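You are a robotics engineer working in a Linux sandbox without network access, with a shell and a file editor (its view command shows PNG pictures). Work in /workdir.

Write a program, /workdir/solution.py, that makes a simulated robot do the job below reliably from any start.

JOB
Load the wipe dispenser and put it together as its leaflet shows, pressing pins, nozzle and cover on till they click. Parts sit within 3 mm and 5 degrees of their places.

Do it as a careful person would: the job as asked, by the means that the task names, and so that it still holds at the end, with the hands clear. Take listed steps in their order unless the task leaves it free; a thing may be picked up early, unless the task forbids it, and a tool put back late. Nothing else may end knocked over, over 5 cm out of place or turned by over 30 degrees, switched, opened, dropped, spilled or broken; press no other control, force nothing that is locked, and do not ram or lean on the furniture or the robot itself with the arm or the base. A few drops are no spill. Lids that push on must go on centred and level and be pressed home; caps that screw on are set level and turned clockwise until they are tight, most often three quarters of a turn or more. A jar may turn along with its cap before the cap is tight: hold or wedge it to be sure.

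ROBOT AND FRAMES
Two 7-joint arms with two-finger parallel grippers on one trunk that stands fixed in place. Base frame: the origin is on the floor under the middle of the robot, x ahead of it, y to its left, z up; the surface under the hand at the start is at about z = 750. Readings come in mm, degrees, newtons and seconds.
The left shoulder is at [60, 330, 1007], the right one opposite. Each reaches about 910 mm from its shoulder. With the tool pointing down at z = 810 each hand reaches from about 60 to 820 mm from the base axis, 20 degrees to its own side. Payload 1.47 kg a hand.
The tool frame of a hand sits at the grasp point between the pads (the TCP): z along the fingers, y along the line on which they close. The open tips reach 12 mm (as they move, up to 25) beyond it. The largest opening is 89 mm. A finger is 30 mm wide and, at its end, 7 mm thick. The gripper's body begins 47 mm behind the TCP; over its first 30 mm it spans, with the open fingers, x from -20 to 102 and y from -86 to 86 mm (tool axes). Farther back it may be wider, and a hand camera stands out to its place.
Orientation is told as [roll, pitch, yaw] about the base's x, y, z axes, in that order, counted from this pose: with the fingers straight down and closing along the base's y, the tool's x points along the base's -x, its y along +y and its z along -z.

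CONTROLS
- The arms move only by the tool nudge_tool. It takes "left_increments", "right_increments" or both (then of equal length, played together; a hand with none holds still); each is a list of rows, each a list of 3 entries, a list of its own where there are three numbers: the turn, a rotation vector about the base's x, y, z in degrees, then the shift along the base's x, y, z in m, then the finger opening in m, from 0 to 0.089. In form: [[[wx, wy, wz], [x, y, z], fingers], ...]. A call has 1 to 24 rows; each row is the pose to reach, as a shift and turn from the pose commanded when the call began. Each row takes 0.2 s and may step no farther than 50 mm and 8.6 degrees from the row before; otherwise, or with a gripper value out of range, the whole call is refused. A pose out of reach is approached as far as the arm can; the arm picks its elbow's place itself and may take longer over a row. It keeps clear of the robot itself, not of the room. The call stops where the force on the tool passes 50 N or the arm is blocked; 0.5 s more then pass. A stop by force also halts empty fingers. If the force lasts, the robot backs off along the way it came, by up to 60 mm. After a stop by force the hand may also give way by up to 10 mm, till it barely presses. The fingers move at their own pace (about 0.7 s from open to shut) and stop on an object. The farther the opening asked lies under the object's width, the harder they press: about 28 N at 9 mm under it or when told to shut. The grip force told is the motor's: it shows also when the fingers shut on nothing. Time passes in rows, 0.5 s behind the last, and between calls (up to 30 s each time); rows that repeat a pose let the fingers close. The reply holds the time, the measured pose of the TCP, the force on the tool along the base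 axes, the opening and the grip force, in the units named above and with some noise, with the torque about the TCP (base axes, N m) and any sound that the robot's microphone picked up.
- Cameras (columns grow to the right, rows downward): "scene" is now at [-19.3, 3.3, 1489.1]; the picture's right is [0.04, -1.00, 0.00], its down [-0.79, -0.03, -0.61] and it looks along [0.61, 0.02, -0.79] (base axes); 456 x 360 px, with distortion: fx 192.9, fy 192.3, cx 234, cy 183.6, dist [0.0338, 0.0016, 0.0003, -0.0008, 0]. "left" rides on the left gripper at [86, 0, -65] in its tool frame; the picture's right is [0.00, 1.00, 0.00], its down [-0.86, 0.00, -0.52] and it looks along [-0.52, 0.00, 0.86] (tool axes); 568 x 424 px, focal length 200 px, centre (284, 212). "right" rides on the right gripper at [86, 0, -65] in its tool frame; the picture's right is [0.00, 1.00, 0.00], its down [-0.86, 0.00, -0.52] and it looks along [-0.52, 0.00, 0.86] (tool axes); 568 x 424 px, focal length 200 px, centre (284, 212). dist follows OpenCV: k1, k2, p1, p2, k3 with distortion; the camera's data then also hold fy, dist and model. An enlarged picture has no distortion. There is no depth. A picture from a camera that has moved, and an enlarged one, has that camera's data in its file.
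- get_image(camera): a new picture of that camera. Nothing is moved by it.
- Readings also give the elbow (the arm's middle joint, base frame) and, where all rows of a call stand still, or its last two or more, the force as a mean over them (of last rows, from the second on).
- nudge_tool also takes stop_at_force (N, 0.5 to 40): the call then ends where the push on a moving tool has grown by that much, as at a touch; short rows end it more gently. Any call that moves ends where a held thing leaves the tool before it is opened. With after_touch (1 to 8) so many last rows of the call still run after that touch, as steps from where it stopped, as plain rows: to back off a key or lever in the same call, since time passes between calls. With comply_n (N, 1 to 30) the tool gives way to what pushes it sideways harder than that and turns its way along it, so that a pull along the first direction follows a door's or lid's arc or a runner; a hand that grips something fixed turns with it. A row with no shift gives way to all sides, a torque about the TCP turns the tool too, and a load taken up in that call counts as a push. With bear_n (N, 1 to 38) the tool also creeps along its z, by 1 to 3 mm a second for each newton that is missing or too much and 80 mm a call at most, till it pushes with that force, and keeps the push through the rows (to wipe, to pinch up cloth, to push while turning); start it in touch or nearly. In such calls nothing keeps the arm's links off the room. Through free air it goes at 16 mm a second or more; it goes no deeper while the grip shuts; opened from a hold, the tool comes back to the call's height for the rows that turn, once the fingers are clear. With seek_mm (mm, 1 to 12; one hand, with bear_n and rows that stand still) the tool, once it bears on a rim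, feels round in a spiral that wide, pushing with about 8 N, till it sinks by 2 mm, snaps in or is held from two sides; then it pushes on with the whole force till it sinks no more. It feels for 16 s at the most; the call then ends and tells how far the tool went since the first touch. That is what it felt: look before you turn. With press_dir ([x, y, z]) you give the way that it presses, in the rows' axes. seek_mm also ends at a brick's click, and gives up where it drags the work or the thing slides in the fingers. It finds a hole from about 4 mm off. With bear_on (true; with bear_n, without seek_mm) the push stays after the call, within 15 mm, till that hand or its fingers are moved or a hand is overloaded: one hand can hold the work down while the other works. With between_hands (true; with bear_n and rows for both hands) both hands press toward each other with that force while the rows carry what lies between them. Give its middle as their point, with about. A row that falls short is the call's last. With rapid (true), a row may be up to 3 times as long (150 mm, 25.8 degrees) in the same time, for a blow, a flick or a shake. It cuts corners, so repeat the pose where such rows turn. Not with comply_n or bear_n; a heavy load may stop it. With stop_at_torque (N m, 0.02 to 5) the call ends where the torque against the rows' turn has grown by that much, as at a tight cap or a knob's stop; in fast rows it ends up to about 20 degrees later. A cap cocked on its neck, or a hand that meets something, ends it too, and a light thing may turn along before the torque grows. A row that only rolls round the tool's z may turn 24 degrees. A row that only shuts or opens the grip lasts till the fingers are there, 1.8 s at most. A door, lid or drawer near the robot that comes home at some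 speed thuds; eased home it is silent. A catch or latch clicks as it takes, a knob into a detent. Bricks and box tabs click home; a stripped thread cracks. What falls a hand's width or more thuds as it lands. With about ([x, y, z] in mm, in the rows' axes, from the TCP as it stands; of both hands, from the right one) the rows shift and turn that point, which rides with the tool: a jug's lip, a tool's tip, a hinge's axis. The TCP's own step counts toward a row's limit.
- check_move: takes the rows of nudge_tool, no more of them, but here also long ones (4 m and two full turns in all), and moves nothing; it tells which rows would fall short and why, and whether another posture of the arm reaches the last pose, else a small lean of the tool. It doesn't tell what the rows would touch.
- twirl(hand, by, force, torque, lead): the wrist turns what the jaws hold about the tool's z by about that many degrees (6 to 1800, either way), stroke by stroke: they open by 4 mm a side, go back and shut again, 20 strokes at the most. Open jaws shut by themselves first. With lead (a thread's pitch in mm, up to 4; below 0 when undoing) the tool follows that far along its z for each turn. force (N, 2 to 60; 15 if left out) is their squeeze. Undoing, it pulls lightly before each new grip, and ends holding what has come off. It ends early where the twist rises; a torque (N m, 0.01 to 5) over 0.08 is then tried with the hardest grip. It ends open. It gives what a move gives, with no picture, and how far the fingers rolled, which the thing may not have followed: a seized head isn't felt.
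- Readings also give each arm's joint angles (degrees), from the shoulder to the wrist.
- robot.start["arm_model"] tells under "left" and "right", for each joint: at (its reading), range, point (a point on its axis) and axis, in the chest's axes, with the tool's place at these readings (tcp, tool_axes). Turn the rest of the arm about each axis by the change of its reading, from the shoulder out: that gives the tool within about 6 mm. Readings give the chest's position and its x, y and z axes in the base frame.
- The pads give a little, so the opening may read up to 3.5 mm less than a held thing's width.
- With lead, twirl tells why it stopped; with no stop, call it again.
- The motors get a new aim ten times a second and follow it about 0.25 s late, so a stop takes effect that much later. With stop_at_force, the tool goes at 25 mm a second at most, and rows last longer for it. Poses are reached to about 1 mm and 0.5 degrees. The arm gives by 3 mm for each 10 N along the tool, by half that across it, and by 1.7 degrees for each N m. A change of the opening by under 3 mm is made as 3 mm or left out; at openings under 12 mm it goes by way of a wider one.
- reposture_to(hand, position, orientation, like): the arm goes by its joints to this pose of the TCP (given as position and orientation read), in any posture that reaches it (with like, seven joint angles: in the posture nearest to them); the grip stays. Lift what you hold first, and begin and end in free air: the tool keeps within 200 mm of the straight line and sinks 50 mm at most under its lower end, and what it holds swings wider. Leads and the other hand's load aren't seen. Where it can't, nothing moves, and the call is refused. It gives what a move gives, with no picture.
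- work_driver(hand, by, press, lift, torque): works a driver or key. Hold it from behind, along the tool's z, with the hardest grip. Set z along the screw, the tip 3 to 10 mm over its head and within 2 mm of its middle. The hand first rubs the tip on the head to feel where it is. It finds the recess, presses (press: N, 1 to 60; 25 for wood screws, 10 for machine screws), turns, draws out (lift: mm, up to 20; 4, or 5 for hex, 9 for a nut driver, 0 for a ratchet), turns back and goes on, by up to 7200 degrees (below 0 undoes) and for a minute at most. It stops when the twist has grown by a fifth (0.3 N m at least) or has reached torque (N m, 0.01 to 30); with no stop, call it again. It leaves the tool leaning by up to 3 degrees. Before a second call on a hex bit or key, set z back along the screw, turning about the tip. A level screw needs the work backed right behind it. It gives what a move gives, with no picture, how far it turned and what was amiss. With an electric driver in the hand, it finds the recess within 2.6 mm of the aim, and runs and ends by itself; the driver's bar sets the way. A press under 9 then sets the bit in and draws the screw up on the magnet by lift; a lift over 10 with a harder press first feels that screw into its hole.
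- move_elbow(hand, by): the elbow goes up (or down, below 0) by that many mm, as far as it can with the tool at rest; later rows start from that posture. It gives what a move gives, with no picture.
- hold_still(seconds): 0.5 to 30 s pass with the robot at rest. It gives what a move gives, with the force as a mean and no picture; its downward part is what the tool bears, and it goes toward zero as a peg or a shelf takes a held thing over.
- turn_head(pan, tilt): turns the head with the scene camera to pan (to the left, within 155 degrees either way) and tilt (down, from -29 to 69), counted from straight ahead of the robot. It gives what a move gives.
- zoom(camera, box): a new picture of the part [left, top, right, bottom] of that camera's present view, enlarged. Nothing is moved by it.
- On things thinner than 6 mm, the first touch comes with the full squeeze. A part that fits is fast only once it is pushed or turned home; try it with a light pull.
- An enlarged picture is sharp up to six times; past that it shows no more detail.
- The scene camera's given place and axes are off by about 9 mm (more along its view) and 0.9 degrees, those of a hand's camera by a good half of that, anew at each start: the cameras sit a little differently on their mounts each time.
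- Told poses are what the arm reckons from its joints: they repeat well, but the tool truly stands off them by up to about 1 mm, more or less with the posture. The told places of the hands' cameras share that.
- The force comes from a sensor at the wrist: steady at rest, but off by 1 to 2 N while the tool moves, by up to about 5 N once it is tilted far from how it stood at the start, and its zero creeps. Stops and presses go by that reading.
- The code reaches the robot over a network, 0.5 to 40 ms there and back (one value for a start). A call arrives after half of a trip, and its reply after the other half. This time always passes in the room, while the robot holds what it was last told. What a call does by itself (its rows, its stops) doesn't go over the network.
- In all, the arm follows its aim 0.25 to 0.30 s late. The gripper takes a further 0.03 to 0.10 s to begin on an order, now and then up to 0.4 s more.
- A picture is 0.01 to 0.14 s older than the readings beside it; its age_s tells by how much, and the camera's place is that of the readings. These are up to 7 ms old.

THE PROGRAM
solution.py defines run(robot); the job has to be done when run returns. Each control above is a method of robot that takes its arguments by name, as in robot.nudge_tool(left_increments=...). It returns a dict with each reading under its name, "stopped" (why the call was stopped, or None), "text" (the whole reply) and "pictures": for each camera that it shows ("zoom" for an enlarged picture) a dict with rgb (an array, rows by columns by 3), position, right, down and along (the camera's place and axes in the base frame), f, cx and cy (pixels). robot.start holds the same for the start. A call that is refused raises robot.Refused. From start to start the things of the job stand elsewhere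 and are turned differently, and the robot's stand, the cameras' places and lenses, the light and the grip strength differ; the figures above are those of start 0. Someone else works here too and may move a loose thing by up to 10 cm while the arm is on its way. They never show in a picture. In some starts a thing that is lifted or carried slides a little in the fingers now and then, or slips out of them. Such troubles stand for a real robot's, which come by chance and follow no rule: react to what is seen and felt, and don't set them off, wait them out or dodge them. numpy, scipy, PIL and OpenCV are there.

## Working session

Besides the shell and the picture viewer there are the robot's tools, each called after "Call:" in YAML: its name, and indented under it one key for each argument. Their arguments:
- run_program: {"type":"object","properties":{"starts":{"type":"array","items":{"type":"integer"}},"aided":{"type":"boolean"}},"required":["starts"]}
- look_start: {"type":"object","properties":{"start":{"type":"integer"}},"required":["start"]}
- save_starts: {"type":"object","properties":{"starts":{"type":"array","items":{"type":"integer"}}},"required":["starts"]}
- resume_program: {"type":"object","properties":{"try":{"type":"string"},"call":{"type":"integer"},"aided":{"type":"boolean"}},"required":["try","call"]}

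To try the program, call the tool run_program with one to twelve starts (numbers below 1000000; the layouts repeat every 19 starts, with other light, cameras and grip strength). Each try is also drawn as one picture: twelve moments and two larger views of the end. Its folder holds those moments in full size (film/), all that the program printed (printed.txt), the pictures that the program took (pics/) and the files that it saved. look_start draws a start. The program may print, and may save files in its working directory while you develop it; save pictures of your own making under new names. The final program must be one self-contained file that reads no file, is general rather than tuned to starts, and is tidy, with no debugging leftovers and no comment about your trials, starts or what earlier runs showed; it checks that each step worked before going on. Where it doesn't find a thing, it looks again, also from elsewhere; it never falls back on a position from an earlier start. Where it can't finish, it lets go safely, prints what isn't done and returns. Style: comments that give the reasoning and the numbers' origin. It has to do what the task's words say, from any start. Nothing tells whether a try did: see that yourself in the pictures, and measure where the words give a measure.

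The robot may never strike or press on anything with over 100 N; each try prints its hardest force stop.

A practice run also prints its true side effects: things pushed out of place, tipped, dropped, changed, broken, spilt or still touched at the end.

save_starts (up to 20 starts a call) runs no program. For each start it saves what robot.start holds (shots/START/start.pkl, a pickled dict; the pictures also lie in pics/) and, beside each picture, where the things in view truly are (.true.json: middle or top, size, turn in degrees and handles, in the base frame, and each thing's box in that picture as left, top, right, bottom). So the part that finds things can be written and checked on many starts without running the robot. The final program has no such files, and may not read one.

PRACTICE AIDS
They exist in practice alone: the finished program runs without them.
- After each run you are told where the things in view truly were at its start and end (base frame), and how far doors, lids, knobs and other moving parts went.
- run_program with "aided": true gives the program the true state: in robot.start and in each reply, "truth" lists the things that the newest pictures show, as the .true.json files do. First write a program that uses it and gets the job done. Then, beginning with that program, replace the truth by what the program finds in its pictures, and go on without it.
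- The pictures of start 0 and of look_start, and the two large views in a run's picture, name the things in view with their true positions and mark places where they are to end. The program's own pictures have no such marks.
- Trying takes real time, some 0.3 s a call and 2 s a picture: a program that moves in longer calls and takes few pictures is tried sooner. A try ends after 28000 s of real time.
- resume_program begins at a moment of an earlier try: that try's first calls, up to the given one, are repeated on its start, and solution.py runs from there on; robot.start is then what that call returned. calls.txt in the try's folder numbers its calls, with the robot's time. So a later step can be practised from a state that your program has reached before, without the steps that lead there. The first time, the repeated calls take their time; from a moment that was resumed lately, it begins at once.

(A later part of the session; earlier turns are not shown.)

```bash
cd /workdir && sed -n 1,420p solution.py
```

```text
"""Loads and assembles the wipe dispenser in the order of its leaflet:
pad, two refills, weight plate, two windows, lid, four pins, nozzle, cover.

Every part goes through the same cycle: find it by colour, fit its model to the
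edges in enlarged pictures, plan a grasp that is free at both ends, measure how
it lies in the hand, set it in by touch, and look whether it sits.
Units are mm, degrees and N; poses are 4x4 matrices in the base frame.
"""
import copy
import itertools
import re
from functools import cached_property, lru_cache

import cv2
import numpy as np
from scipy.spatial import ConvexHull
from scipy.spatial.transform import Rotation


class Retry(Exception):
    """A step went wrong in a way that a fresh look and a new try may mend."""


class Slipped(Retry):
    """The part that a hand carried is no longer in it."""


# ---------------------------------------------------------------- poses

UP = np.array([0.0, 0.0, 1.0])


def pose(at=(0, 0, 0), roll=0, pitch=0, yaw=0):
    out = np.eye(4)
    out[:3, :3] = Rotation.from_euler('xyz', [roll, pitch, yaw], degrees=True).as_matrix()
    out[:3, 3] = at
    return out


def apply(T, points):
    return np.asarray(points, float) @ T[:3, :3].T + T[:3, 3]


def inverse(T):
    return np.linalg.inv(T)


def moved(T, shift=(0, 0, 0), turn=(0, 0, 0)):
    """T shifted along, and turned in place about, the base's axes (turn: rotation vector)."""
    out = T.copy()
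    out[:3, :3] = Rotation.from_rotvec(np.radians(turn)).as_matrix() @ T[:3, :3]
    out[:3, 3] += shift
    return out


def offset(A, B):
    """The shift and turn for which moved(A, shift, turn) is B."""
    turn = Rotation.from_matrix(B[:3, :3] @ A[:3, :3].T).as_rotvec(degrees=True)
    return B[:3, 3] - A[:3, 3], turn


def raised(T, height):
    return moved(T, height * UP)


def norm(v):
    return float(np.linalg.norm(v))


def angle(u, v):
    return float(np.degrees(np.arccos(np.clip(np.dot(u, v) / norm(u) / norm(v), -1, 1))))


def heading(v):
    return float(np.degrees(np.arctan2(v[1], v[0])))


def levelled(T, height):
    return pose((*T[:2, 3], height), yaw=heading(T[:3, 0]))


DOWN = pose(pitch=180)  # the tool's axes at the told orientation [0, 0, 0]


# ---------------------------------------------------------------- shapes

def outline(length, width, radius=0.0, at=(0, 0), z=0.0):
    """Corners of a level rounded rectangle, counter-clockwise; a circle at the largest radius."""
    points = []
    for k, (sx, sy) in enumerate(((1, 1), (-1, 1), (-1, -1), (1, -1))):
        for a in np.radians(90 * k + np.linspace(0, 90, 11 if radius else 1)):
            points.append((at[0] + sx * (length / 2 - radius) + radius * np.cos(a),
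                           at[1] + sy * (width / 2 - radius) + radius * np.sin(a), z))
    points = np.array(points)
    return points[np.linalg.norm(points - np.roll(points, 1, 0), axis=1) > 1e-6]


def circle(diameter, z, at=(0, 0)):
    return outline(diameter, diameter, diameter / 2, at, z)


def along_edge(a, b, spacing):
    """Evenly spread samples of the edge a-b: points, directions and the length of each."""
    length = norm(b - a)
    n = int(np.ceil(length / spacing))
    return (a + np.outer((np.arange(n) + 0.5) / n, b - a),
            np.tile((b - a) / length, (n, 1)), np.full(n, length / n))


class Block:
    """An upright prism with rounded corners; foot and top are chamfers as (inward, upward)."""

    def __init__(self, length, width, low, high, radius=0.0, at=(0, 0), foot=(0, 0), top=(0, 0)):
        self.centre = np.array([at[0], at[1], (low + high) / 2])
        self.half = np.array([length, width, high - low]) / 2
        self.radius = radius
        self.levels = {(foot[0], low), (0, low + foot[1]), (0, high - top[1]), (top[0], high)}

    @cached_property
    def hull(self):
        return ConvexHull(np.vstack([
            outline(*(2 * self.half[:2] - 2 * inset), max(self.radius - inset, 0), self.centre, z)
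            for inset, z in sorted(self.levels)]))

    @cached_property
    def planes(self):
        return np.unique(self.hull.equations.round(6), axis=0)

    def edges(self, spacing):
        """Samples of all edges, each with the normals of the two faces that meet there."""
        hull = self.hull
        for i, (corners, others) in enumerate(zip(hull.simplices, hull.neighbors)):
            for k, j in enumerate(others):
                n0, n1 = hull.equations[i, :3], hull.equations[j, :3]
                if i < j and n0 @ n1 < 0.9999:
                    p, t, w = along_edge(*hull.points[np.delete(corners, k)], spacing)
                    yield p, t, w, np.tile(n0, (len(p), 1)), np.tile(n1, (len(p), 1))

    def distance(self, points):
        """Signed distance of points from the block, leaving the chamfers aside."""
        q = np.abs(points - self.centre) - self.half
        a, b = q[..., 0] + self.radius, q[..., 1] + self.radius
        side = (np.hypot(np.maximum(a, 0), np.maximum(b, 0))
                + np.minimum(np.maximum(a, b), 0) - self.radius)
        return (np.hypot(np.maximum(side, 0), np.maximum(q[..., 2], 0))
                + np.minimum(np.maximum(side, q[..., 2]), 0))

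    def crossing(self, eye, points, grow):
        """Where the rays from eye (0) through points (1) enter the block; inf if they miss."""
        normals, d = self.planes[:, :3], self.planes[:, 3] - grow
        rate = (points - eye) @ normals.T
        rate[np.abs(rate) < 1e-9] = 1e-9
        t = -(normals @ eye + d) / rate
        enter = np.where(rate < 0, t, 0).max(1)
        return np.where(enter < np.where(rate > 0, t, np.inf).min(1), enter, np.inf)

    def skin(self, spacing):
        """Points all over the block's faces."""
        axes = [np.linspace(-h, h, int(np.ceil(2 * h / spacing)) + 1) for h in self.half]
        grid = np.stack(np.meshgrid(*axes), -1).reshape(-1, 3)
        grid = grid[(np.abs(grid) > self.half - 1e-6).any(1)]
        if self.radius:
            beyond = np.maximum(np.abs(grid[:, :2]) - self.half[:2] + self.radius, 0)
            length = np.maximum(np.linalg.norm(beyond, axis=1, keepdims=True), self.radius)
            grid[:, :2] -= np.sign(grid[:, :2]) * beyond * (1 - self.radius / length)
        return self.centre + grid


def disc(diameter, low, high, **chamfers):
    return Block(diameter, diameter, low, high, diameter / 2, **chamfers)


class Shape:
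    """A rigid thing made of blocks, with its origin under its middle and x along its length.

    tint: its colour as (log R/G, log B/G).  rims: outlines on level faces that show as
    edges, such as holes; those at z = 0 are on its underside."""

    def __init__(self, name, blocks, tint=None, rims=(), round_=False, outlined=True):
        self.name, self.blocks, self.tint, self.rims = name, blocks, tint, rims
        self.round, self.outlined = round_, outlined
        low = np.min([b.centre - b.half for b in blocks], 0)
        high = np.max([b.centre + b.half for b in blocks], 0)
        self.middle, self.size = (low + high) / 2, high - low
        self.span = norm(self.size) / 2
        self.strain = np.eye(3)

    def squashed(self, direction, share):
        """The shape as it looks when pressed to that share of its width along a direction."""
        shape = copy.copy(self)
        shape.strain = np.eye(3) - (1 - share) * np.outer(direction, direction)
        return shape

    @cached_property
    def samples(self):
        """Points, directions, lengths and face normals of the edges, and which are rims."""
        spacing = self.span / 30
        rows = [e for b in self.blocks for e in b.edges(spacing)] if self.outlined else []
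        count = sum(len(e[0]) for e in rows)
        for rim in self.rims:
            for a, b in zip(rim, np.roll(rim, -1, 0)):
                p, t, w = along_edge(a, b, spacing)
                facing = np.tile(UP if a[2] else -UP, (len(p), 1))
                rows.append((p, t, w, facing, -facing))
        columns = [np.concatenate(c) for c in zip(*rows)]
        return (*columns, np.arange(len(columns[0])) >= count)

    @cached_property
    def surface(self):
        """Points strewn evenly over the outer faces, and their normals."""
        triangles = np.vstack([b.hull.points[b.hull.simplices] for b in self.blocks])
        normals = np.vstack([b.hull.equations[:, :3] for b in self.blocks])
        areas = np.linalg.norm(np.cross(*(triangles[:, 1:] - triangles[:, :1]).swapaxes(0, 1)), axis=1)
        dice = np.random.default_rng(0)
        some = dice.choice(len(areas), 240, p=areas / areas.sum())
        points = np.einsum('ij,ijk->ik', dice.dirichlet((1, 1, 1), len(some)), triangles[some])
        outer = self.distance(np.eye(4), points + 2 * normals[some]) > 0
        return points[outer], normals[some][outer]

    @cached_property
    def skin(self):
        return np.vstack([b.skin(self.span / 8) for b in self.blocks])

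    def distance(self, T, points):
        local = apply(inverse(T), points)
        return np.min([b.distance(local) for b in self.blocks], 0)

    def crossing(self, T, eye, points, grow):
        back = inverse(T)
        eye, points = apply(back, eye), apply(back, points)
        return np.min([b.crossing(eye, points, grow) for b in self.blocks], 0)


# The kit. Sizes and tints were measured in enlarged pictures of a calibrated hand camera.
SIGNS = ((1, 1), (1, -1), (-1, 1), (-1, -1))
HOLES = [(75 * sx, 29 * sy) for sx, sy in SIGNS]
CASE_FLOOR, CASE_TOP, LID_TOP, COLLAR_TOP = 12, 72, 78, 88  # over the case's underside
GROOVE = 36.5  # from the case's middle to that of a window's groove


def wall_rim(side):
    """The top face of one half of the case: an end wall and two stubs with their grooves."""
    outer = outline(168, 84, 10, z=CASE_TOP)
    outer = outer[outer[:, 0] > 0]
    stub = [(24, 42), (24, 38.8), (28, 38.8), (28, 34.2), (24, 34.2), (24, 31), (66, 31)]
    inner = [(x, y, CASE_TOP) for x, y in stub + [(x, -y) for x, y in stub[::-1]]]
    return np.vstack([outer[np.argsort(np.arctan2(outer[:, 1], outer[:, 0]))], inner]) * (side, 1, 1)


CASE = Shape('case', [Block(168, 84, 0, CASE_FLOOR, 10)]
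             + [Block(18, 84, 0, CASE_TOP, 8.9, (75 * s, 0)) for s in (1, -1)]
             + [Block(51, 11, 0, CASE_TOP, 0, (49.5 * sx, 36.5 * sy)) for sx, sy in SIGNS],
             (-0.02, 0.47), [wall_rim(1), wall_rim(-1)] + [circle(7.6, CASE_TOP, h) for h in HOLES],
             outlined=False)
PAD = Shape('moisture pad', [Block(127, 57, 0, 10, 1.5, foot=(1, 1), top=(1, 1))], (-0.70, 0.45))
REFILL = Shape('wipe refill', [Block(123, 55, 0, 16)], (-0.06, 0.10))
PLATE = Shape('weight plate', [Block(124, 56, 0, 3, 6), Block(68, 24, 3, 14, 12)], (-0.07, 0.14),
              [outline(124, 56, 6, z=3), outline(68, 24, 12, z=14), outline(58, 14, 7, z=14)],
              outlined=False)  # its sides mirror the board
WINDOW = Shape('side window', [Block(55, 4, 0, 59, 0.7, foot=(0.6, 0.6), top=(0.6, 0.6))],
               (-0.19, 0.06))
# Of a window in its grooves only the top face shows well.
WINDOW_TOP = Shape('window top', [Block(55, 4, 58.4, 59)], WINDOW.tint)
LID = Shape('lid', [Block(168, 84, 6, 12, 10), disc(48, 12, 22, top=(1, 1))]
            + [Block(8, 61, 0, 6, 0, (61.5 * s, 0), foot=(2.5, 3)) for s in (1, -1)],
            (0.03, -0.01), [circle(8.4, 12, h) for h in HOLES])
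# A pin stands on its tip: 16 mm of shank under 11 mm of head.
PIN = Shape('corner pin', [disc(7.2, 0, 16, foot=(1.2, 1.8)), disc(16, 16, 27, top=(1.3, 2))],
            (0.0, 0.65), round_=True)
NOZZLE = Shape('nozzle', [disc(31, 0, 8, foot=(1.5, 1.5)), disc(38, 8, 17, top=(1, 1))],
               (-0.81, 0.04), [circle(6, 17), circle(22, 0)], round_=True)
COVER = Shape('nozzle cover', [disc(48, 0, 14, top=(2, 2)), disc(18, 14, 26, top=(2, 2))],
              (0.01, 0.49), round_=True)
SLABS = (PAD, REFILL, WINDOW)

# Fixtures of the parts board, in its frame: origin in the middle of its top, x as the case's.
BOARD_THICKNESS = 12
BOARD = Shape('board', [Block(800, 320, -BOARD_THICKNESS, 0)])
CASE_ON_BOARD = pose((0, 45, 0))
RACK = Shape('pin rack', [Block(160, 26, 0, 17)])
RACK_ON_BOARD = pose((225, -5, 0))
WINDOWS_ON_BOARD = [pose((x, 0, 0), yaw=90) for x in (-326, -366)]
STANDS = Shape('stands', [Block(72, 40, 0, 12, 0, (-346, 0)),  # the windows' holder, and the pad's ribs
                          Block(12, 46, 0, 8, 0, (-176, 105)), Block(12, 46, 0, 8, 0, (-254, 105))])
# The leaflet leans back by 20 degrees from a line 10 mm behind the board.
LEAFLET = Shape('leaflet', [Block(420, 100, 0, 285, 0, (0, 50))], (0.03, 0))
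LEAFLET_ON_BOARD = pose((-40, 168, -BOARD_THICKNESS), roll=-20)
# Kept out of: the packs and bottles behind the board, and the walls to either side.
CLUTTER = Shape('clutter', [Block(1600, 300, -20, 70, 0, (0, 345)), Block(1600, 300, -20, 260, 0, (0, 450)),
                            Block(200, 2000, -800, 1200, 0, (720, 0)),
                            Block(200, 2000, -800, 1200, 0, (-760, 0))])
TABLE_TOP = 750
TABLE = Shape('table', [Block(3000, 3000, -100, 0)])
TABLE_FRONT = 30  # the table's width before the board
# Past that, the grey of floor and robot shows. It is told in the board's frame.
BEYOND = Shape('beyond', [Block(3000, 1000, -12, -11, 0, (0, -660 - TABLE_FRONT))], (0, 0.1))
SHOULDER = Shape('shoulder', [disc(170, -400, 340)])  # with the upper arm standing on it
LINK_RADIUS = 62
LINK = Shape('link', [disc(2 * LINK_RADIUS, -50, 50)])  # a row of these stands for forearm and wrist


def tip_reach(opening):
    """How far the fingertips lie beyond the TCP: they swing on 55 mm links (felt on the board)."""
    return np.sqrt(55 ** 2 - (opening / 2 - 9) ** 2) - 29.7


@lru_cache(maxsize=None)
def fingers(opening):
    """The moving parts of the gripper in the tool frame, as the other hand's camera shows them."""
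    tip, y = tip_reach(opening), opening / 2
    blocks = []
    for s in (1, -1):
        for length, inner, outer, low, high in ((30, 0, 7, -40, 0), (16, 7, 14, -45, -8),
                                                (29, 3, 19, -58, -40), (14, 14, 32, -70, -50),
                                                (14, 30, 52 - max(y - 30, 0) * 0.7, -86, -62)):
            blocks.append(Block(length, outer - inner, tip + low, tip + high, 0,
                                (0, s * (y + (inner + outer) / 2))))
    return Shape('fingers', blocks)


# Palm, its upper part, the box on its back, camera, camera stalk, flange and wrist.
PALM = Shape('palm', [Block(48, 104, -85, -47, 0, (4, 0)), Block(68, 104, -155, -85, 0, (1, 0)),
                      Block(26, 30, -122, -78, 0, (-44, 0)), Block(35, 26, -102, -65, 0, (90, 0)),
                      Block(45, 12, -130, -88, 0, (55, 0)), Block(80, 80, -290, -155)])


@lru_cache(maxsize=None)
def finger_points(opening):
    blocks = fingers(opening).blocks
    points = np.vstack([b.skin(5 if i % 5 < 2 else 10) for i, b in enumerate(blocks)])
    # The pads' corners are rounded by 3 mm.
    corner = (np.abs(points[:, 0]) > 14.9) & (points[:, 2] > tip_reach(opening) - 0.1)
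    points[corner] -= 0.9 * np.column_stack(
        [np.sign(points[corner, 0]), np.zeros(corner.sum()), np.ones(corner.sum())])
    return points


PALM_POINTS = np.vstack([b.skin(20 if b.centre[2] < -110 else 10) for b in PALM.blocks])


# ---------------------------------------------------------------- pictures and model fits

PICTURE = np.array([568, 424])
MOUNT = pose((86, 0, -65), roll=-31.15, yaw=90)  # a hand camera (right, down, along) as told
SHADE = 0.35  # weight of brightness beside tint: shadows change the former, hardly the latter
GRAIN = 1.5  # grey levels by which neighbouring pixels differ even after smoothing


def colours(rgb):
    """Per pixel (log R/G, log B/G, weighted log brightness); +4 calms the grain in the dark."""
    x = rgb.astype(np.float32) + 4
    return np.dstack([np.log(x[..., 0] / x[..., 1]), np.log(x[..., 2] / x[..., 1]),
                      SHADE * np.log(x.mean(2))])


def pick_pixels(image, uv):
    """Interpolated values at picture coordinates, which count from the picture's corner."""
    uv = (uv - 0.5).astype(np.float32)
    return cv2.remap(image, uv[..., 0], uv[..., 1], cv2.INTER_LINEAR,
                     borderMode=cv2.BORDER_REPLICATE)


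class Shot:
    """One picture of a hand camera; `screens` are the (shape, pose) pairs that may hide things.

    The camera's place is reckoned from the told tool pose, so that what is measured in
    the picture shares the small errors of the poses to which the arm is then sent."""

    def __init__(self, picture, arm, screens=()):
        self.rgb = cv2.GaussianBlur(picture['rgb'].astype(np.float32), (0, 0), 0.7)
        self.f, self.centre = picture['f'], np.array([picture['cx'], picture['cy']])
        self.arm, self.tool, self.screens = arm, arm.tool, list(screens)

    @property
    def camera(self):
        return self.tool @ self.arm.mount

    @cached_property
    def colours(self):
        return colours(self.rgb)

    def project(self, points):
        local = apply(inverse(self.camera), points)
        depth = np.maximum(local[..., 2], 1.0)
        return self.centre + self.f * local[..., :2] / depth[..., None], depth

    def inside(self, uv, border=4):
        return ((uv > border) & (uv < np.array(self.rgb.shape[1::-1]) - border)).all(-1)

    def hidden(self, points, others=(), grow=1.0):
        out = np.zeros(len(points), bool)
        for shape, T in [*self.screens, *others]:
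            out |= shape.crossing(T, self.camera[:3, 3], points, grow) < 1
        return out


class Edges:
    """The edges that a shape at a pose should show in a shot: its outline and its rims."""

    def __init__(self, shot, shape, T, others=()):
        self.shot, self.shape = shot, shape
        p, t, length, n0, n1, rim = shape.samples
        eye = shot.camera[:3, 3]
        sight = apply(inverse(T), eye) - p
        f0, f1 = (n0 * sight).sum(1), (n1 * sight).sum(1)
        keep = np.flatnonzero(np.where(rim, f0 > 0.2 * np.linalg.norm(sight, axis=1), f0 * f1 < 0))
        keep = keep[shot.inside(shot.project(apply(T, p[keep]))[0])]
        world = apply(T, p[keep])
        own = shape.crossing(T, eye, world, -0.1)
        keep = keep[np.where(rim[keep], own > 1, np.isinf(own)) & ~shot.hidden(world, others)]
        self.local, self.rim, self.length = p[keep] @ shape.strain, rim[keep], length[keep]
        self.world = apply(T, self.local)
        self.uv, depth = shot.project(self.world)
        self.scale = shot.f / depth  # pixels per mm
        way = shot.project(apply(T, self.local + 0.5 * t[keep]))[0] - self.uv
        self.length = self.length * np.linalg.norm(way, axis=1) / (0.5 * self.scale)
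        normal = way[:, ::-1] * (1, -1) / (np.linalg.norm(way, axis=1, keepdims=True) + 1e-9)
        outward = np.abs(f1[keep, None]) * n0[keep] + np.abs(f0[keep, None]) * n1[keep]
        outward /= np.linalg.norm(outward, axis=1, keepdims=True) + 1e-9
        out = shot.project(apply(T, self.local + 0.5 * outward))[0] - self.uv
```

```bash
cd /workdir && sed -n 420,860p solution.py
```

```text
        out = shot.project(apply(T, self.local + 0.5 * outward))[0] - self.uv
        self.normal = normal * np.where((normal * out).sum(1) < 0, -1, 1)[:, None]

    def strength(self, inner, outer):
        """How much a step from colour inner to outer looks like one of these edges.

        An outline has the part's tint on its inner side; a rim is any step in brightness."""
        rim = self.rim.reshape((-1,) + (1,) * (inner.ndim - 2))
        off_in, off_out = (np.linalg.norm(c[..., :2] - self.shape.tint, axis=-1) for c in (inner, outer))
        slack = 0.12 + 0.4 * norm(self.shape.tint)
        gate = np.clip(2 - off_in / slack, 0.1, 1) * np.clip(1 + (off_out - off_in) / 0.08, 0.1, 1)
        step = np.linalg.norm(outer - inner, axis=-1)
        return np.where(rim, step, step * gate)

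    def search(self, reach):
        """For each sample the way (pixels along its normal) to the edge, and that edge's strength."""
        wide = np.maximum(reach * self.scale, 2.0)
        steps = np.arange(-int(wide.max()) - 4, int(wide.max()) + 5, dtype=float)
        uv = self.uv[:, None] + steps[:, None] * self.normal[:, None]
        aside = 1.2 * self.normal[:, None, ::-1] * (1, -1)
        rgb = sum(pick_pixels(self.shot.rgb, uv + k * aside) for k in (-1, 0, 1)) / 3
        c = colours(rgb)
        grain = GRAIN / (4 + (rgb[:, :-4] + rgb[:, 4:]).mean(2) / 2)
        strength = np.maximum(self.strength(c[:, :-4], c[:, 4:]) - grain, 0) + 1e-4
        place = steps[2:-2]
        best = np.argmax(np.sqrt(strength) * np.exp(-0.5 * (place / wide[:, None]) ** 2)
                         * (np.abs(place) <= wide[:, None]), 1)
        # Logarithms draw a blurred edge toward its dark side, so its exact place is
        # taken from the plain colour step, by a parabola through the steepest slope.
        rows = np.arange(len(best))
        way = rgb[rows, best + 4] - rgb[rows, best]
        slope = np.einsum('ijk,ik->ij', rgb[:, 3:-1] - rgb[:, 1:-3], way)
        near = np.clip(best[:, None] + np.arange(-1, 2), 1, len(place) - 2)
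        peak = near[rows, np.argmax(slope[rows[:, None], near], 1)]
        a, b, d = (slope[rows, peak + k] for k in (-1, 0, 1))
        fine = np.clip(0.5 * (a - d) / np.minimum(a - 2 * b + d, -1e-6), -1, 1)
        return place[peak] + fine, strength[rows, best]

    def sensitivity(self, origin):
        """Pixels along the normals per mm of shift and per degree of turn about origin."""
        R = self.shot.camera[:3, :3]
        ray = (self.uv - self.shot.centre) / self.shot.f
        push = (np.column_stack([self.normal, -(self.normal * ray).sum(1)]) @ R.T) * self.scale[:, None]
        return np.hstack([push, np.radians(np.cross(self.world - origin, push))])

    def best_shift(self, reach, plane):
        """The shift, up to reach along the plane's two axes, that lays the most samples on edges.
        Of shifts that do about equally well, as along a lone edge, the shortest wins."""
        scale = float(np.median(self.scale))
        stride = max(scale * reach / 14, 1.0)
        soft = cv2.GaussianBlur(self.shot.colours, (0, 0), 0.7 * stride)
        line = np.arange(-reach * scale, reach * scale + 1, stride) / scale
        steps = np.stack(np.meshgrid(line, line), -1).reshape(-1, 2)
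        uv = self.shot.project(self.world[:, None] + steps @ plane.T)[0]
        across = (1 + stride) * self.normal[:, None]
        strength = self.strength(pick_pixels(soft, uv - across), pick_pixels(soft, uv + across))
        scores = self.length @ np.sqrt(np.minimum(strength, 0.4))
        return plane @ steps[np.argmax(scores * (1 - 0.04 * ((steps / reach) ** 2).sum(1)))]


EDGE_MIN = 0.025  # colour steps under this are the pattern of the wood
FREE = (30, 30, 30, 30, 30, 30)  # how far a pose may be off: mm along, degrees about x, y, z


def weigh(edges, gap, strength, reach):
    """Weights that mute faint edges and those much farther off than the search expects.

    Neighbouring samples err alike, so a quarter span of edge counts as one measurement."""
    tolerance = np.maximum(0.35 * reach * edges.scale, 0.7)
    return (4 * edges.length / edges.shape.span * np.clip(strength / EDGE_MIN - 0.7, 0, 1)
            / (1 + (gap / tolerance) ** 2) ** 2 / tolerance ** 2)


def fit(shape, T, shots, slack=FREE, others=(), reach=3.0, shift=0.0, axes=np.eye(3)):
    """Moves the pose T till the shape's edges lie on those in the shots.

    slack tells, along and about `axes`, how far T may be off; reach is the first search
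    width at the edges, after a coarse shift of up to `shift`. Returns the pose and the
    share of the visible edges that then lie on a real one."""
    first = T
    frame = np.kron(np.eye(2), axes)
    prior = frame @ np.diag(1 / np.square(np.array(slack, float))) @ frame.T
    if shift:
        edges = Edges(shots[0], shape, T, others)
        if len(edges.uv) < 8:
            return T, 0.0
        plane, sight = shots[0].camera[:3, :2], apply(T, shape.middle) - shots[0].camera[:3, 3]
        if slack[2] < 3 and axes[2, 2] > 0.99:  # a thing of known height keeps it
            plane = plane - np.outer(sight, plane[2] / sight[2])
        first = T = moved(T, edges.best_shift(shift, plane))
    for width in np.geomspace(reach, 0.6, 8):
        origin = apply(T, shape.middle)
        gone = np.r_[origin - apply(first, shape.middle), offset(first, T)[1]]
        H, g = prior.copy(), -prior @ gone
        if shape.round:  # its spin can't be seen
            H[3:, 3:] += 10 * np.outer(T[:3, 2], T[:3, 2])
        for shot in shots:
            edges = Edges(shot, shape, T, others)
            if len(edges.uv) >= 8:
                gap, strength = edges.search(width)
                J, w = edges.sensitivity(origin), weigh(edges, gap, strength, width)
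                H += J.T @ (w[:, None] * J)
                g += J.T @ (w * gap)
        step = np.linalg.solve(H, g)
        T = moved(T, turn=step[3:])
        T[:3, 3] += origin + step[:3] - apply(T, shape.middle)
    shares = [support(shape, T, shot, others, 0.5 * len(shots)) for shot in shots]
    return T, min((share for share in shares if share is not None), default=0.0)


def better(*fits):
    """Of these (pose, support) pairs the best supported one."""
    return max(fits, key=lambda result: result[1])


def support(shape, T, shot, others, within):
    """The share of the shape's visible edges that the shot shows `within` so many mm, or a pixel.

    One view fits to 0.5 mm; each further one disagrees with it by about as much again.
    None if too little of the shape is in sight to tell."""
    edges = Edges(shot, shape, T, others)
    if edges.length.sum() < 1.2 * shape.span:
        return None
    gap, strength = edges.search(within + 0.4)
    good = (np.abs(gap) < np.maximum(within * edges.scale, 1.0)) & (strength > EDGE_MIN)
    return float(edges.length[good].sum() / edges.length.sum())


def calibrate(arm, views):
    """Finds how the camera sits on its mount from (shot, pose of the case fitted in it) pairs.

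    With the right mount all views agree on one upright pose of the case, but for the half
    millimetre by which each posture puts the tool off. Unless that is allowed for, it is
    taken for a roll of the camera. Returns the pose and the remaining scatter in mm."""
    marks = []
    for shot, T in views:
        edges = Edges(shot, CASE, T)
        gap, strength = edges.search(0.6)
        marks.append((shot, edges, edges.uv + gap[:, None] * edges.normal,
                      np.sqrt(weigh(edges, gap, strength, 0.6))))
    start = arm.mount
    mean = np.mean([T[:3, 3] for _, T in views], 0)
    yaw = heading(views[0][1][:3, 0])

    def misses(x):
        """x: the mount's shift and turn, the case's shift and yaw, and a shift for each view."""
        arm.mount = start @ moved(np.eye(4), x[:3], x[3:6])
        case, out = pose(mean + x[6:9], yaw=yaw + x[9]), [x[:3] / 10, x[3:6], x[10:] / 0.5]
        for (shot, edges, uv, w), own in zip(marks, x[10:].reshape(-1, 3)):
            out.append(w * ((shot.project(apply(case, edges.local) + own)[0] - uv) * edges.normal).sum(1))
        return np.concatenate(out)

    x = np.zeros(10 + 3 * len(views))
    for _ in range(3):
        r = misses(x)
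        J = np.transpose([(misses(x + 1e-3 * d) - r) / 1e-3 for d in np.eye(len(x))])
        x -= np.linalg.lstsq(J, r, rcond=None)[0]
    r = misses(x)
    scatter = np.sqrt(r @ r / sum((w * e.scale) @ (w * e.scale) for _, e, _, w in marks))
    return pose(mean + x[6:9], yaw=yaw + x[9]), float(scatter)


# ---------------------------------------------------------------- arms

class Chain:
    """An arm's joints, for planning. Plans keep the third joint at 0, and so the elbow up."""

    EASY = np.array([20.0, 10, 0, 100, 0, 70, 0])
    # Inside these the arm keeps off the head, is not stretched, and has its wrist bent.
    # Near the last joint's end (175) the robot would swing its elbow far out instead.
    LOW = np.array([-100, -100, -100, 35, -100, 15, -158])
    HIGH = np.array([80, 100, 100, 177, 100, 160, 158])

    def __init__(self, start, side):
        model = start['arm_model'][side]
        chest, self.tool = np.eye(4), np.eye(4)
        chest[:3] = np.transpose([*start['chest axes'], start['chest position']])
        self.tool[:3] = np.transpose([*model['tool_axes'], model['tcp']])
        self.tool = chest @ self.tool
        self.at, self.points = np.array(model['at']), apply(chest, model['point'])
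        self.axes = np.array(model['axis']) @ chest[:3, :3].T
        self.axes /= np.linalg.norm(self.axes, axis=1, keepdims=True)
        self.skew = np.array([np.cross(np.eye(3), axis) for axis in self.axes])
        self.shoulder = self.points[0]

    def place(self, joints):
        """The tool's pose, and a point on each joint's axis with its direction."""
        a = np.radians(joints - self.at)[:, None, None]
        steps = np.tile(np.eye(4), (7, 1, 1))
        steps[:, :3, :3] += np.sin(a) * self.skew + (1 - np.cos(a)) * self.skew @ self.skew
        steps[:, :3, 3] = self.points - np.einsum('ijk,ik->ij', steps[:, :3, :3], self.points)
        frames = np.array(list(itertools.accumulate(steps, np.matmul)))
        turned = [np.einsum('ijk,ik->ij', frames[:, :3, :3], v) for v in (self.points, self.axes)]
        return frames[-1] @ self.tool, turned[0] + frames[:, :3, 3], turned[1]

    def solve(self, T, near=None):
        """The joints that give the tool pose T, by damped Newton steps; None if there are none."""
        joints = self.EASY.copy() if near is None else np.array(near, float)
        free = [0, 1, 3, 4, 5, 6]
        if near is None:  # face the target, and roll the tool about right
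            tool, _, axes = self.place(joints)
            joints[0] += axes[0, 2] * (heading(T[:3, 3] - self.shoulder)
                                       - heading(tool[:3, 3] - self.shoulder))
            tool, _, axes = self.place(joints)
            joints[6] = offset(tool, T)[1] @ axes[6]
        for _ in range(25):
            tool, points, axes = self.place(joints)
            shift, turn = offset(tool, T)
            if norm(shift) < 0.2 and norm(turn) < 0.1:
                return (joints + 180) % 360 - 180 if near is None else joints
            J = np.vstack([np.cross(axes, tool[:3, 3] - points).T / 300, axes.T])[:, free]
            error = np.r_[np.degrees(shift / 300), turn]
            step = np.linalg.solve(J.T @ J + 1e-4 * np.eye(6), J.T @ error)
            joints[free] += step * min(1, 25 / np.abs(step).max())
            if joints[3] < 15:  # the elbow is straight, and still the arm is too short
                break
        return None

    def ease(self, joints):
        """Degrees that the joints stay inside their comfortable range; below 0 outside it."""
        return -99.0 if joints is None else np.minimum(joints - self.LOW, self.HIGH - joints).min()

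    def links(self, joints):
        """Points along the forearm and the wrist."""
        points = self.place(joints)[1]
        return np.vstack([np.linspace(points[3], points[4], 7), np.linspace(points[4], points[6], 3)])

    @lru_cache(maxsize=8)
    def solids(self, joints, opening):
        """The whole arm as an obstacle to the other one."""
        T = self.place(joints)[0]
        return [(SHOULDER, pose(self.shoulder)), (fingers(opening), T), (PALM, T),
                *((LINK, pose(point)) for point in self.links(joints)[:-1])]


def line(A, B, step=40.0):
    """Poses from A (left out) to B, within a row's limits of 50 mm and 8.6 degrees."""
    shift, turn = offset(A, B)
    n = int(np.ceil(max(norm(shift) / step, norm(turn) / 8, 0.01)))
    return [moved(A, shift * k / n, turn * k / n) for k in range(1, n + 1)]


class Arm:
    """Moves, readings and pictures of one arm. `aim` follows the pose that is commanded."""

    def __init__(self, robot, side):
        self.robot, self.side = robot, side
        self.chain = Chain(robot.start, side)
        self.focal = robot.start['pictures'][side]['f']
        self.mount = MOUNT
        self.held, self.grasp = None, None  # the part between the fingers, and how it was taken
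        self.taken = None  # the part's pose in the tool frame when the fingers had shut
        self.clicks = 0
        outward = np.sign(self.chain.shoulder[1])
        # It waits out of the other arm's way, with its camera turned outward.
        self.rest = pose((350, outward * 350, 1040), yaw=-outward * 90) @ DOWN
        self.rest_joints = self.chain.solve(self.rest)
        self.note(robot.start)
        self.aim, self.order = self.tool, min(self.opening, 89)

    def note(self, reply):
        def reading(name):
            return reply.get(f'{self.side}_{name}')

        self.tool = pose(reading('position'), *reading('orientation')) @ DOWN
        self.force = np.array(reading('mean force') or reading('wrist_force'))
        self.opening = reading('grip_width')
        self.joints = np.array(reading('joint angles'))
        self.stopped = reply['stopped']
        self.clicks += bool(re.search('heard:.*(snap|click)', reply['text']))

    def watch(self):
        """Fingers that have lost their part close to the opening that was asked."""
        if self.held and (self.opening < self.order + 1 or 'left the tool' in (self.stopped or '')):
            raise Slipped(f'the {self.held.shape.name} slipped out of the fingers')

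    def play(self, poses, **options):
        """Moves through the poses. Returns False if the robot stopped on the way."""
        for first in range(0, len(poses), 22):  # 22 rows of 8 degrees stay under half a turn
            batch = poses[first:first + 22]
            rows = [[turn.tolist(), (shift / 1000).tolist(), self.order / 1000]
                    for shift, turn in (offset(self.aim, T) for T in batch)]
            self.note(self.robot.nudge_tool(**{f'{self.side}_increments': rows}, **options))
            self.aim = self.tool if self.stopped else batch[-1]
            self.watch()
            if self.stopped:
                return False
        return True

    def follow(self, poses):
        """Moves through free air and comes to rest at the last pose."""
        if not self.play(poses + [poses[-1]] * 2):
            raise Retry(f'the {self.side} arm was stopped: {self.stopped}')
        # After a stop the commanded pose is known only to half a millimetre. Each move ends
        # with a scatter of that size, so a third of what is missing is put down to the aim.
        shift, turn = offset(self.aim, self.tool)
        if norm(shift) > 4 or norm(turn) > 2.5:
            self.aim = self.tool
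            raise Retry(f'the {self.side} arm fell short by {norm(shift):.0f} mm')
        self.aim = moved(self.aim, shift / 3, turn / 3)

    def glide(self, target, step=40.0):
        self.follow(line(self.aim, target, step))

    def align(self, target, within):
        """Glides to target, and comes in anew while the tool ends more than `within` mm aside.

        The joints ignore very small steps, hence the detour."""
        self.glide(target)
        for _ in range(4):
            if norm(offset(self.tool, target)[0][:2]) <= within:
                break
            self.follow([moved(target, (1.5, 1.5, 1.5), (0.8, 0.8, 0.8))] * 2 + [target])

    def feel(self, shift, step, force=3.0):
        """Moves by shift in rows of `step` mm till something pushes back. True at a touch.

        The robot stops 0.25 s late and the arm is as stiff as 3 N/mm, so rows of 2 mm
        (10 mm/s) add some 7 N to the force."""
        return not self.play(line(self.aim, moved(self.aim, shift), step), stop_at_force=force)

    def bear_down(self, zero):
        """Presses harder and harder, by some 2.3 N a step, and yields the push before each step.

        zero: the force reading in free air. Sideways forces are let off as they come."""
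        touch, before = self.tool, 0.0
        outward = (touch[:3, 3] - self.chain.shoulder) * (1, 1, 0)
        for _ in range(40):
            push = self.force - zero
            yield push[2]
            # Under load the arm gives way outward, by 0.27 mm a newton, and would tip the part.
            aside = (0.6 * offset(self.tool, touch)[0] + push / 8
                     - 0.27 * max(push[2] - before, 0) * outward / norm(outward))
            before = push[2]
            self.play([moved(self.aim, (*aside[:2], -2))] * 3)

    def bear(self, force):
        """From a light touch, presses on till it bears with about that force, and stays so."""
        level = self.tool[2, 3]
        for push in self.bear_down(self.force):
            if push > force or self.tool[2, 3] < level - 5:
                break

    def lift(self, height):
        """Eases off what the tool bears on, and rises. A stop of the other arm may have eased
        it off already, so the aim is then taken anew from the reading."""
        clear = raised(self.tool, height)
        self.play(line(self.aim, self.tool, 10) + line(self.tool, clear) + [clear] * 2)
        self.aim = self.tool

    def grip(self, opening):
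        self.order = float(np.clip(opening, 0, 89))
        self.play([self.aim] * 4)

    def swing(self, target, joints):
        """Goes to target by the joints. Unlike long runs of rows, over which the elbow wanders
        outward, this ends in the very posture that the planning assumes."""
        told = Rotation.from_matrix((target @ DOWN)[:3, :3]).as_euler('xyz', degrees=True)
        try:
            self.note(self.robot.reposture_to(hand=self.side, position=target[:3, 3].tolist(),
                                              orientation=told.tolist(), like=joints.tolist()))
        except self.robot.Refused:  # the same way is then gone in rows
            way = [self.chain.place(q)[0] for q in np.linspace(self.joints, joints, 16)[1:-1]]
            return self.follow([T for ends in zip([self.aim, *way], [*way, target]) for T in line(*ends)])
        self.aim = self.tool if self.stopped else target
        self.watch()
        if self.stopped:
            raise Retry(f'the {self.side} arm was stopped: {self.stopped}')

    def look(self, points=None, screens=()):
        """A picture, enlarged to just hold the points; six times is as sharp as it gets."""
        corner, size = np.zeros(2), PICTURE.astype(float)
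        if points is not None:
            local = apply(inverse(self.tool @ self.mount), points)
            uv = PICTURE / 2 + self.focal * local[:, :2] / np.maximum(local[:, 2:], 1)
            low, high = np.clip([uv.min(0), uv.max(0)], 0, PICTURE)
            size = PICTURE * np.clip(max((high - low) / PICTURE), 1 / 6, 1)
            corner = np.clip((low + high - size) / 2, 0, PICTURE - size)
        reply = self.robot.zoom(camera=self.side, box=[*corner.tolist(), *(corner + size).tolist()])
        shot = Shot(reply['pictures']['zoom'], self, [(fingers(round(self.opening)), self.tool), *screens])
        return shot


# ---------------------------------------------------------------- the scene and free ways

class Part:
    """A part of the kit. Its pose is told in the frame of its holder: the case once it is
    set in, an arm while it is carried, and the base frame (no holder) while it lies loose."""

    def __init__(self, shape, T):
        self.shape, self.local, self.holder = shape, T, None

    @property
    def pose(self):
        if self.holder is None:
            return self.local
        return (self.holder.tool if isinstance(self.holder, Arm) else self.holder.pose) @ self.local

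    def put(self, T, holder=None):
        self.holder, self.local = holder, np.eye(4)
        self.local = inverse(self.pose) @ T
        self.local[:3, :3] = Rotation.from_matrix(self.local[:3, :3]).as_matrix()  # no drift in scale

    @property
    def middle(self):
        return apply(self.pose, self.shape.middle)


def gap(points, solids, most):
    """The least distance from the points to the solids, up to `most`."""
    low, high = points.min(0) - most, points.max(0) + most
    for shape, T in solids:
        middle = apply(T, shape.middle)
        if norm(np.clip(middle, low, high) - middle) < shape.span:
            most = min(most, shape.distance(T, points).min())
    return most


AMPLE = 15.0  # a gap that needs no more care


class Scene:
    """What is known of the room, and the poses and ways that are free in it."""

    def __init__(self, arms):
        self.arms, self.board, self.parts = arms, None, []
        self.case, self.lid = None, None  # the lid once it is on
        self.active = None  # the arm that is out; the other one waits

    def loose(self, shape=None):
        return [p for p in self.parts if p.holder is None and p is not self.case
                and p.shape is (shape or p.shape)]

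    def inset(self, at):
        """How far a point lies inside the board's edges."""
        return (BOARD.size[:2] / 2 - np.abs(apply(inverse(self.board), at)[:2])).min()

    def ground(self):
        if self.board is None:
            return [(TABLE, pose((0, 0, TABLE_TOP)))]
        return [(BOARD, self.board), (TABLE, raised(self.board, -BOARD_THICKNESS))]
```

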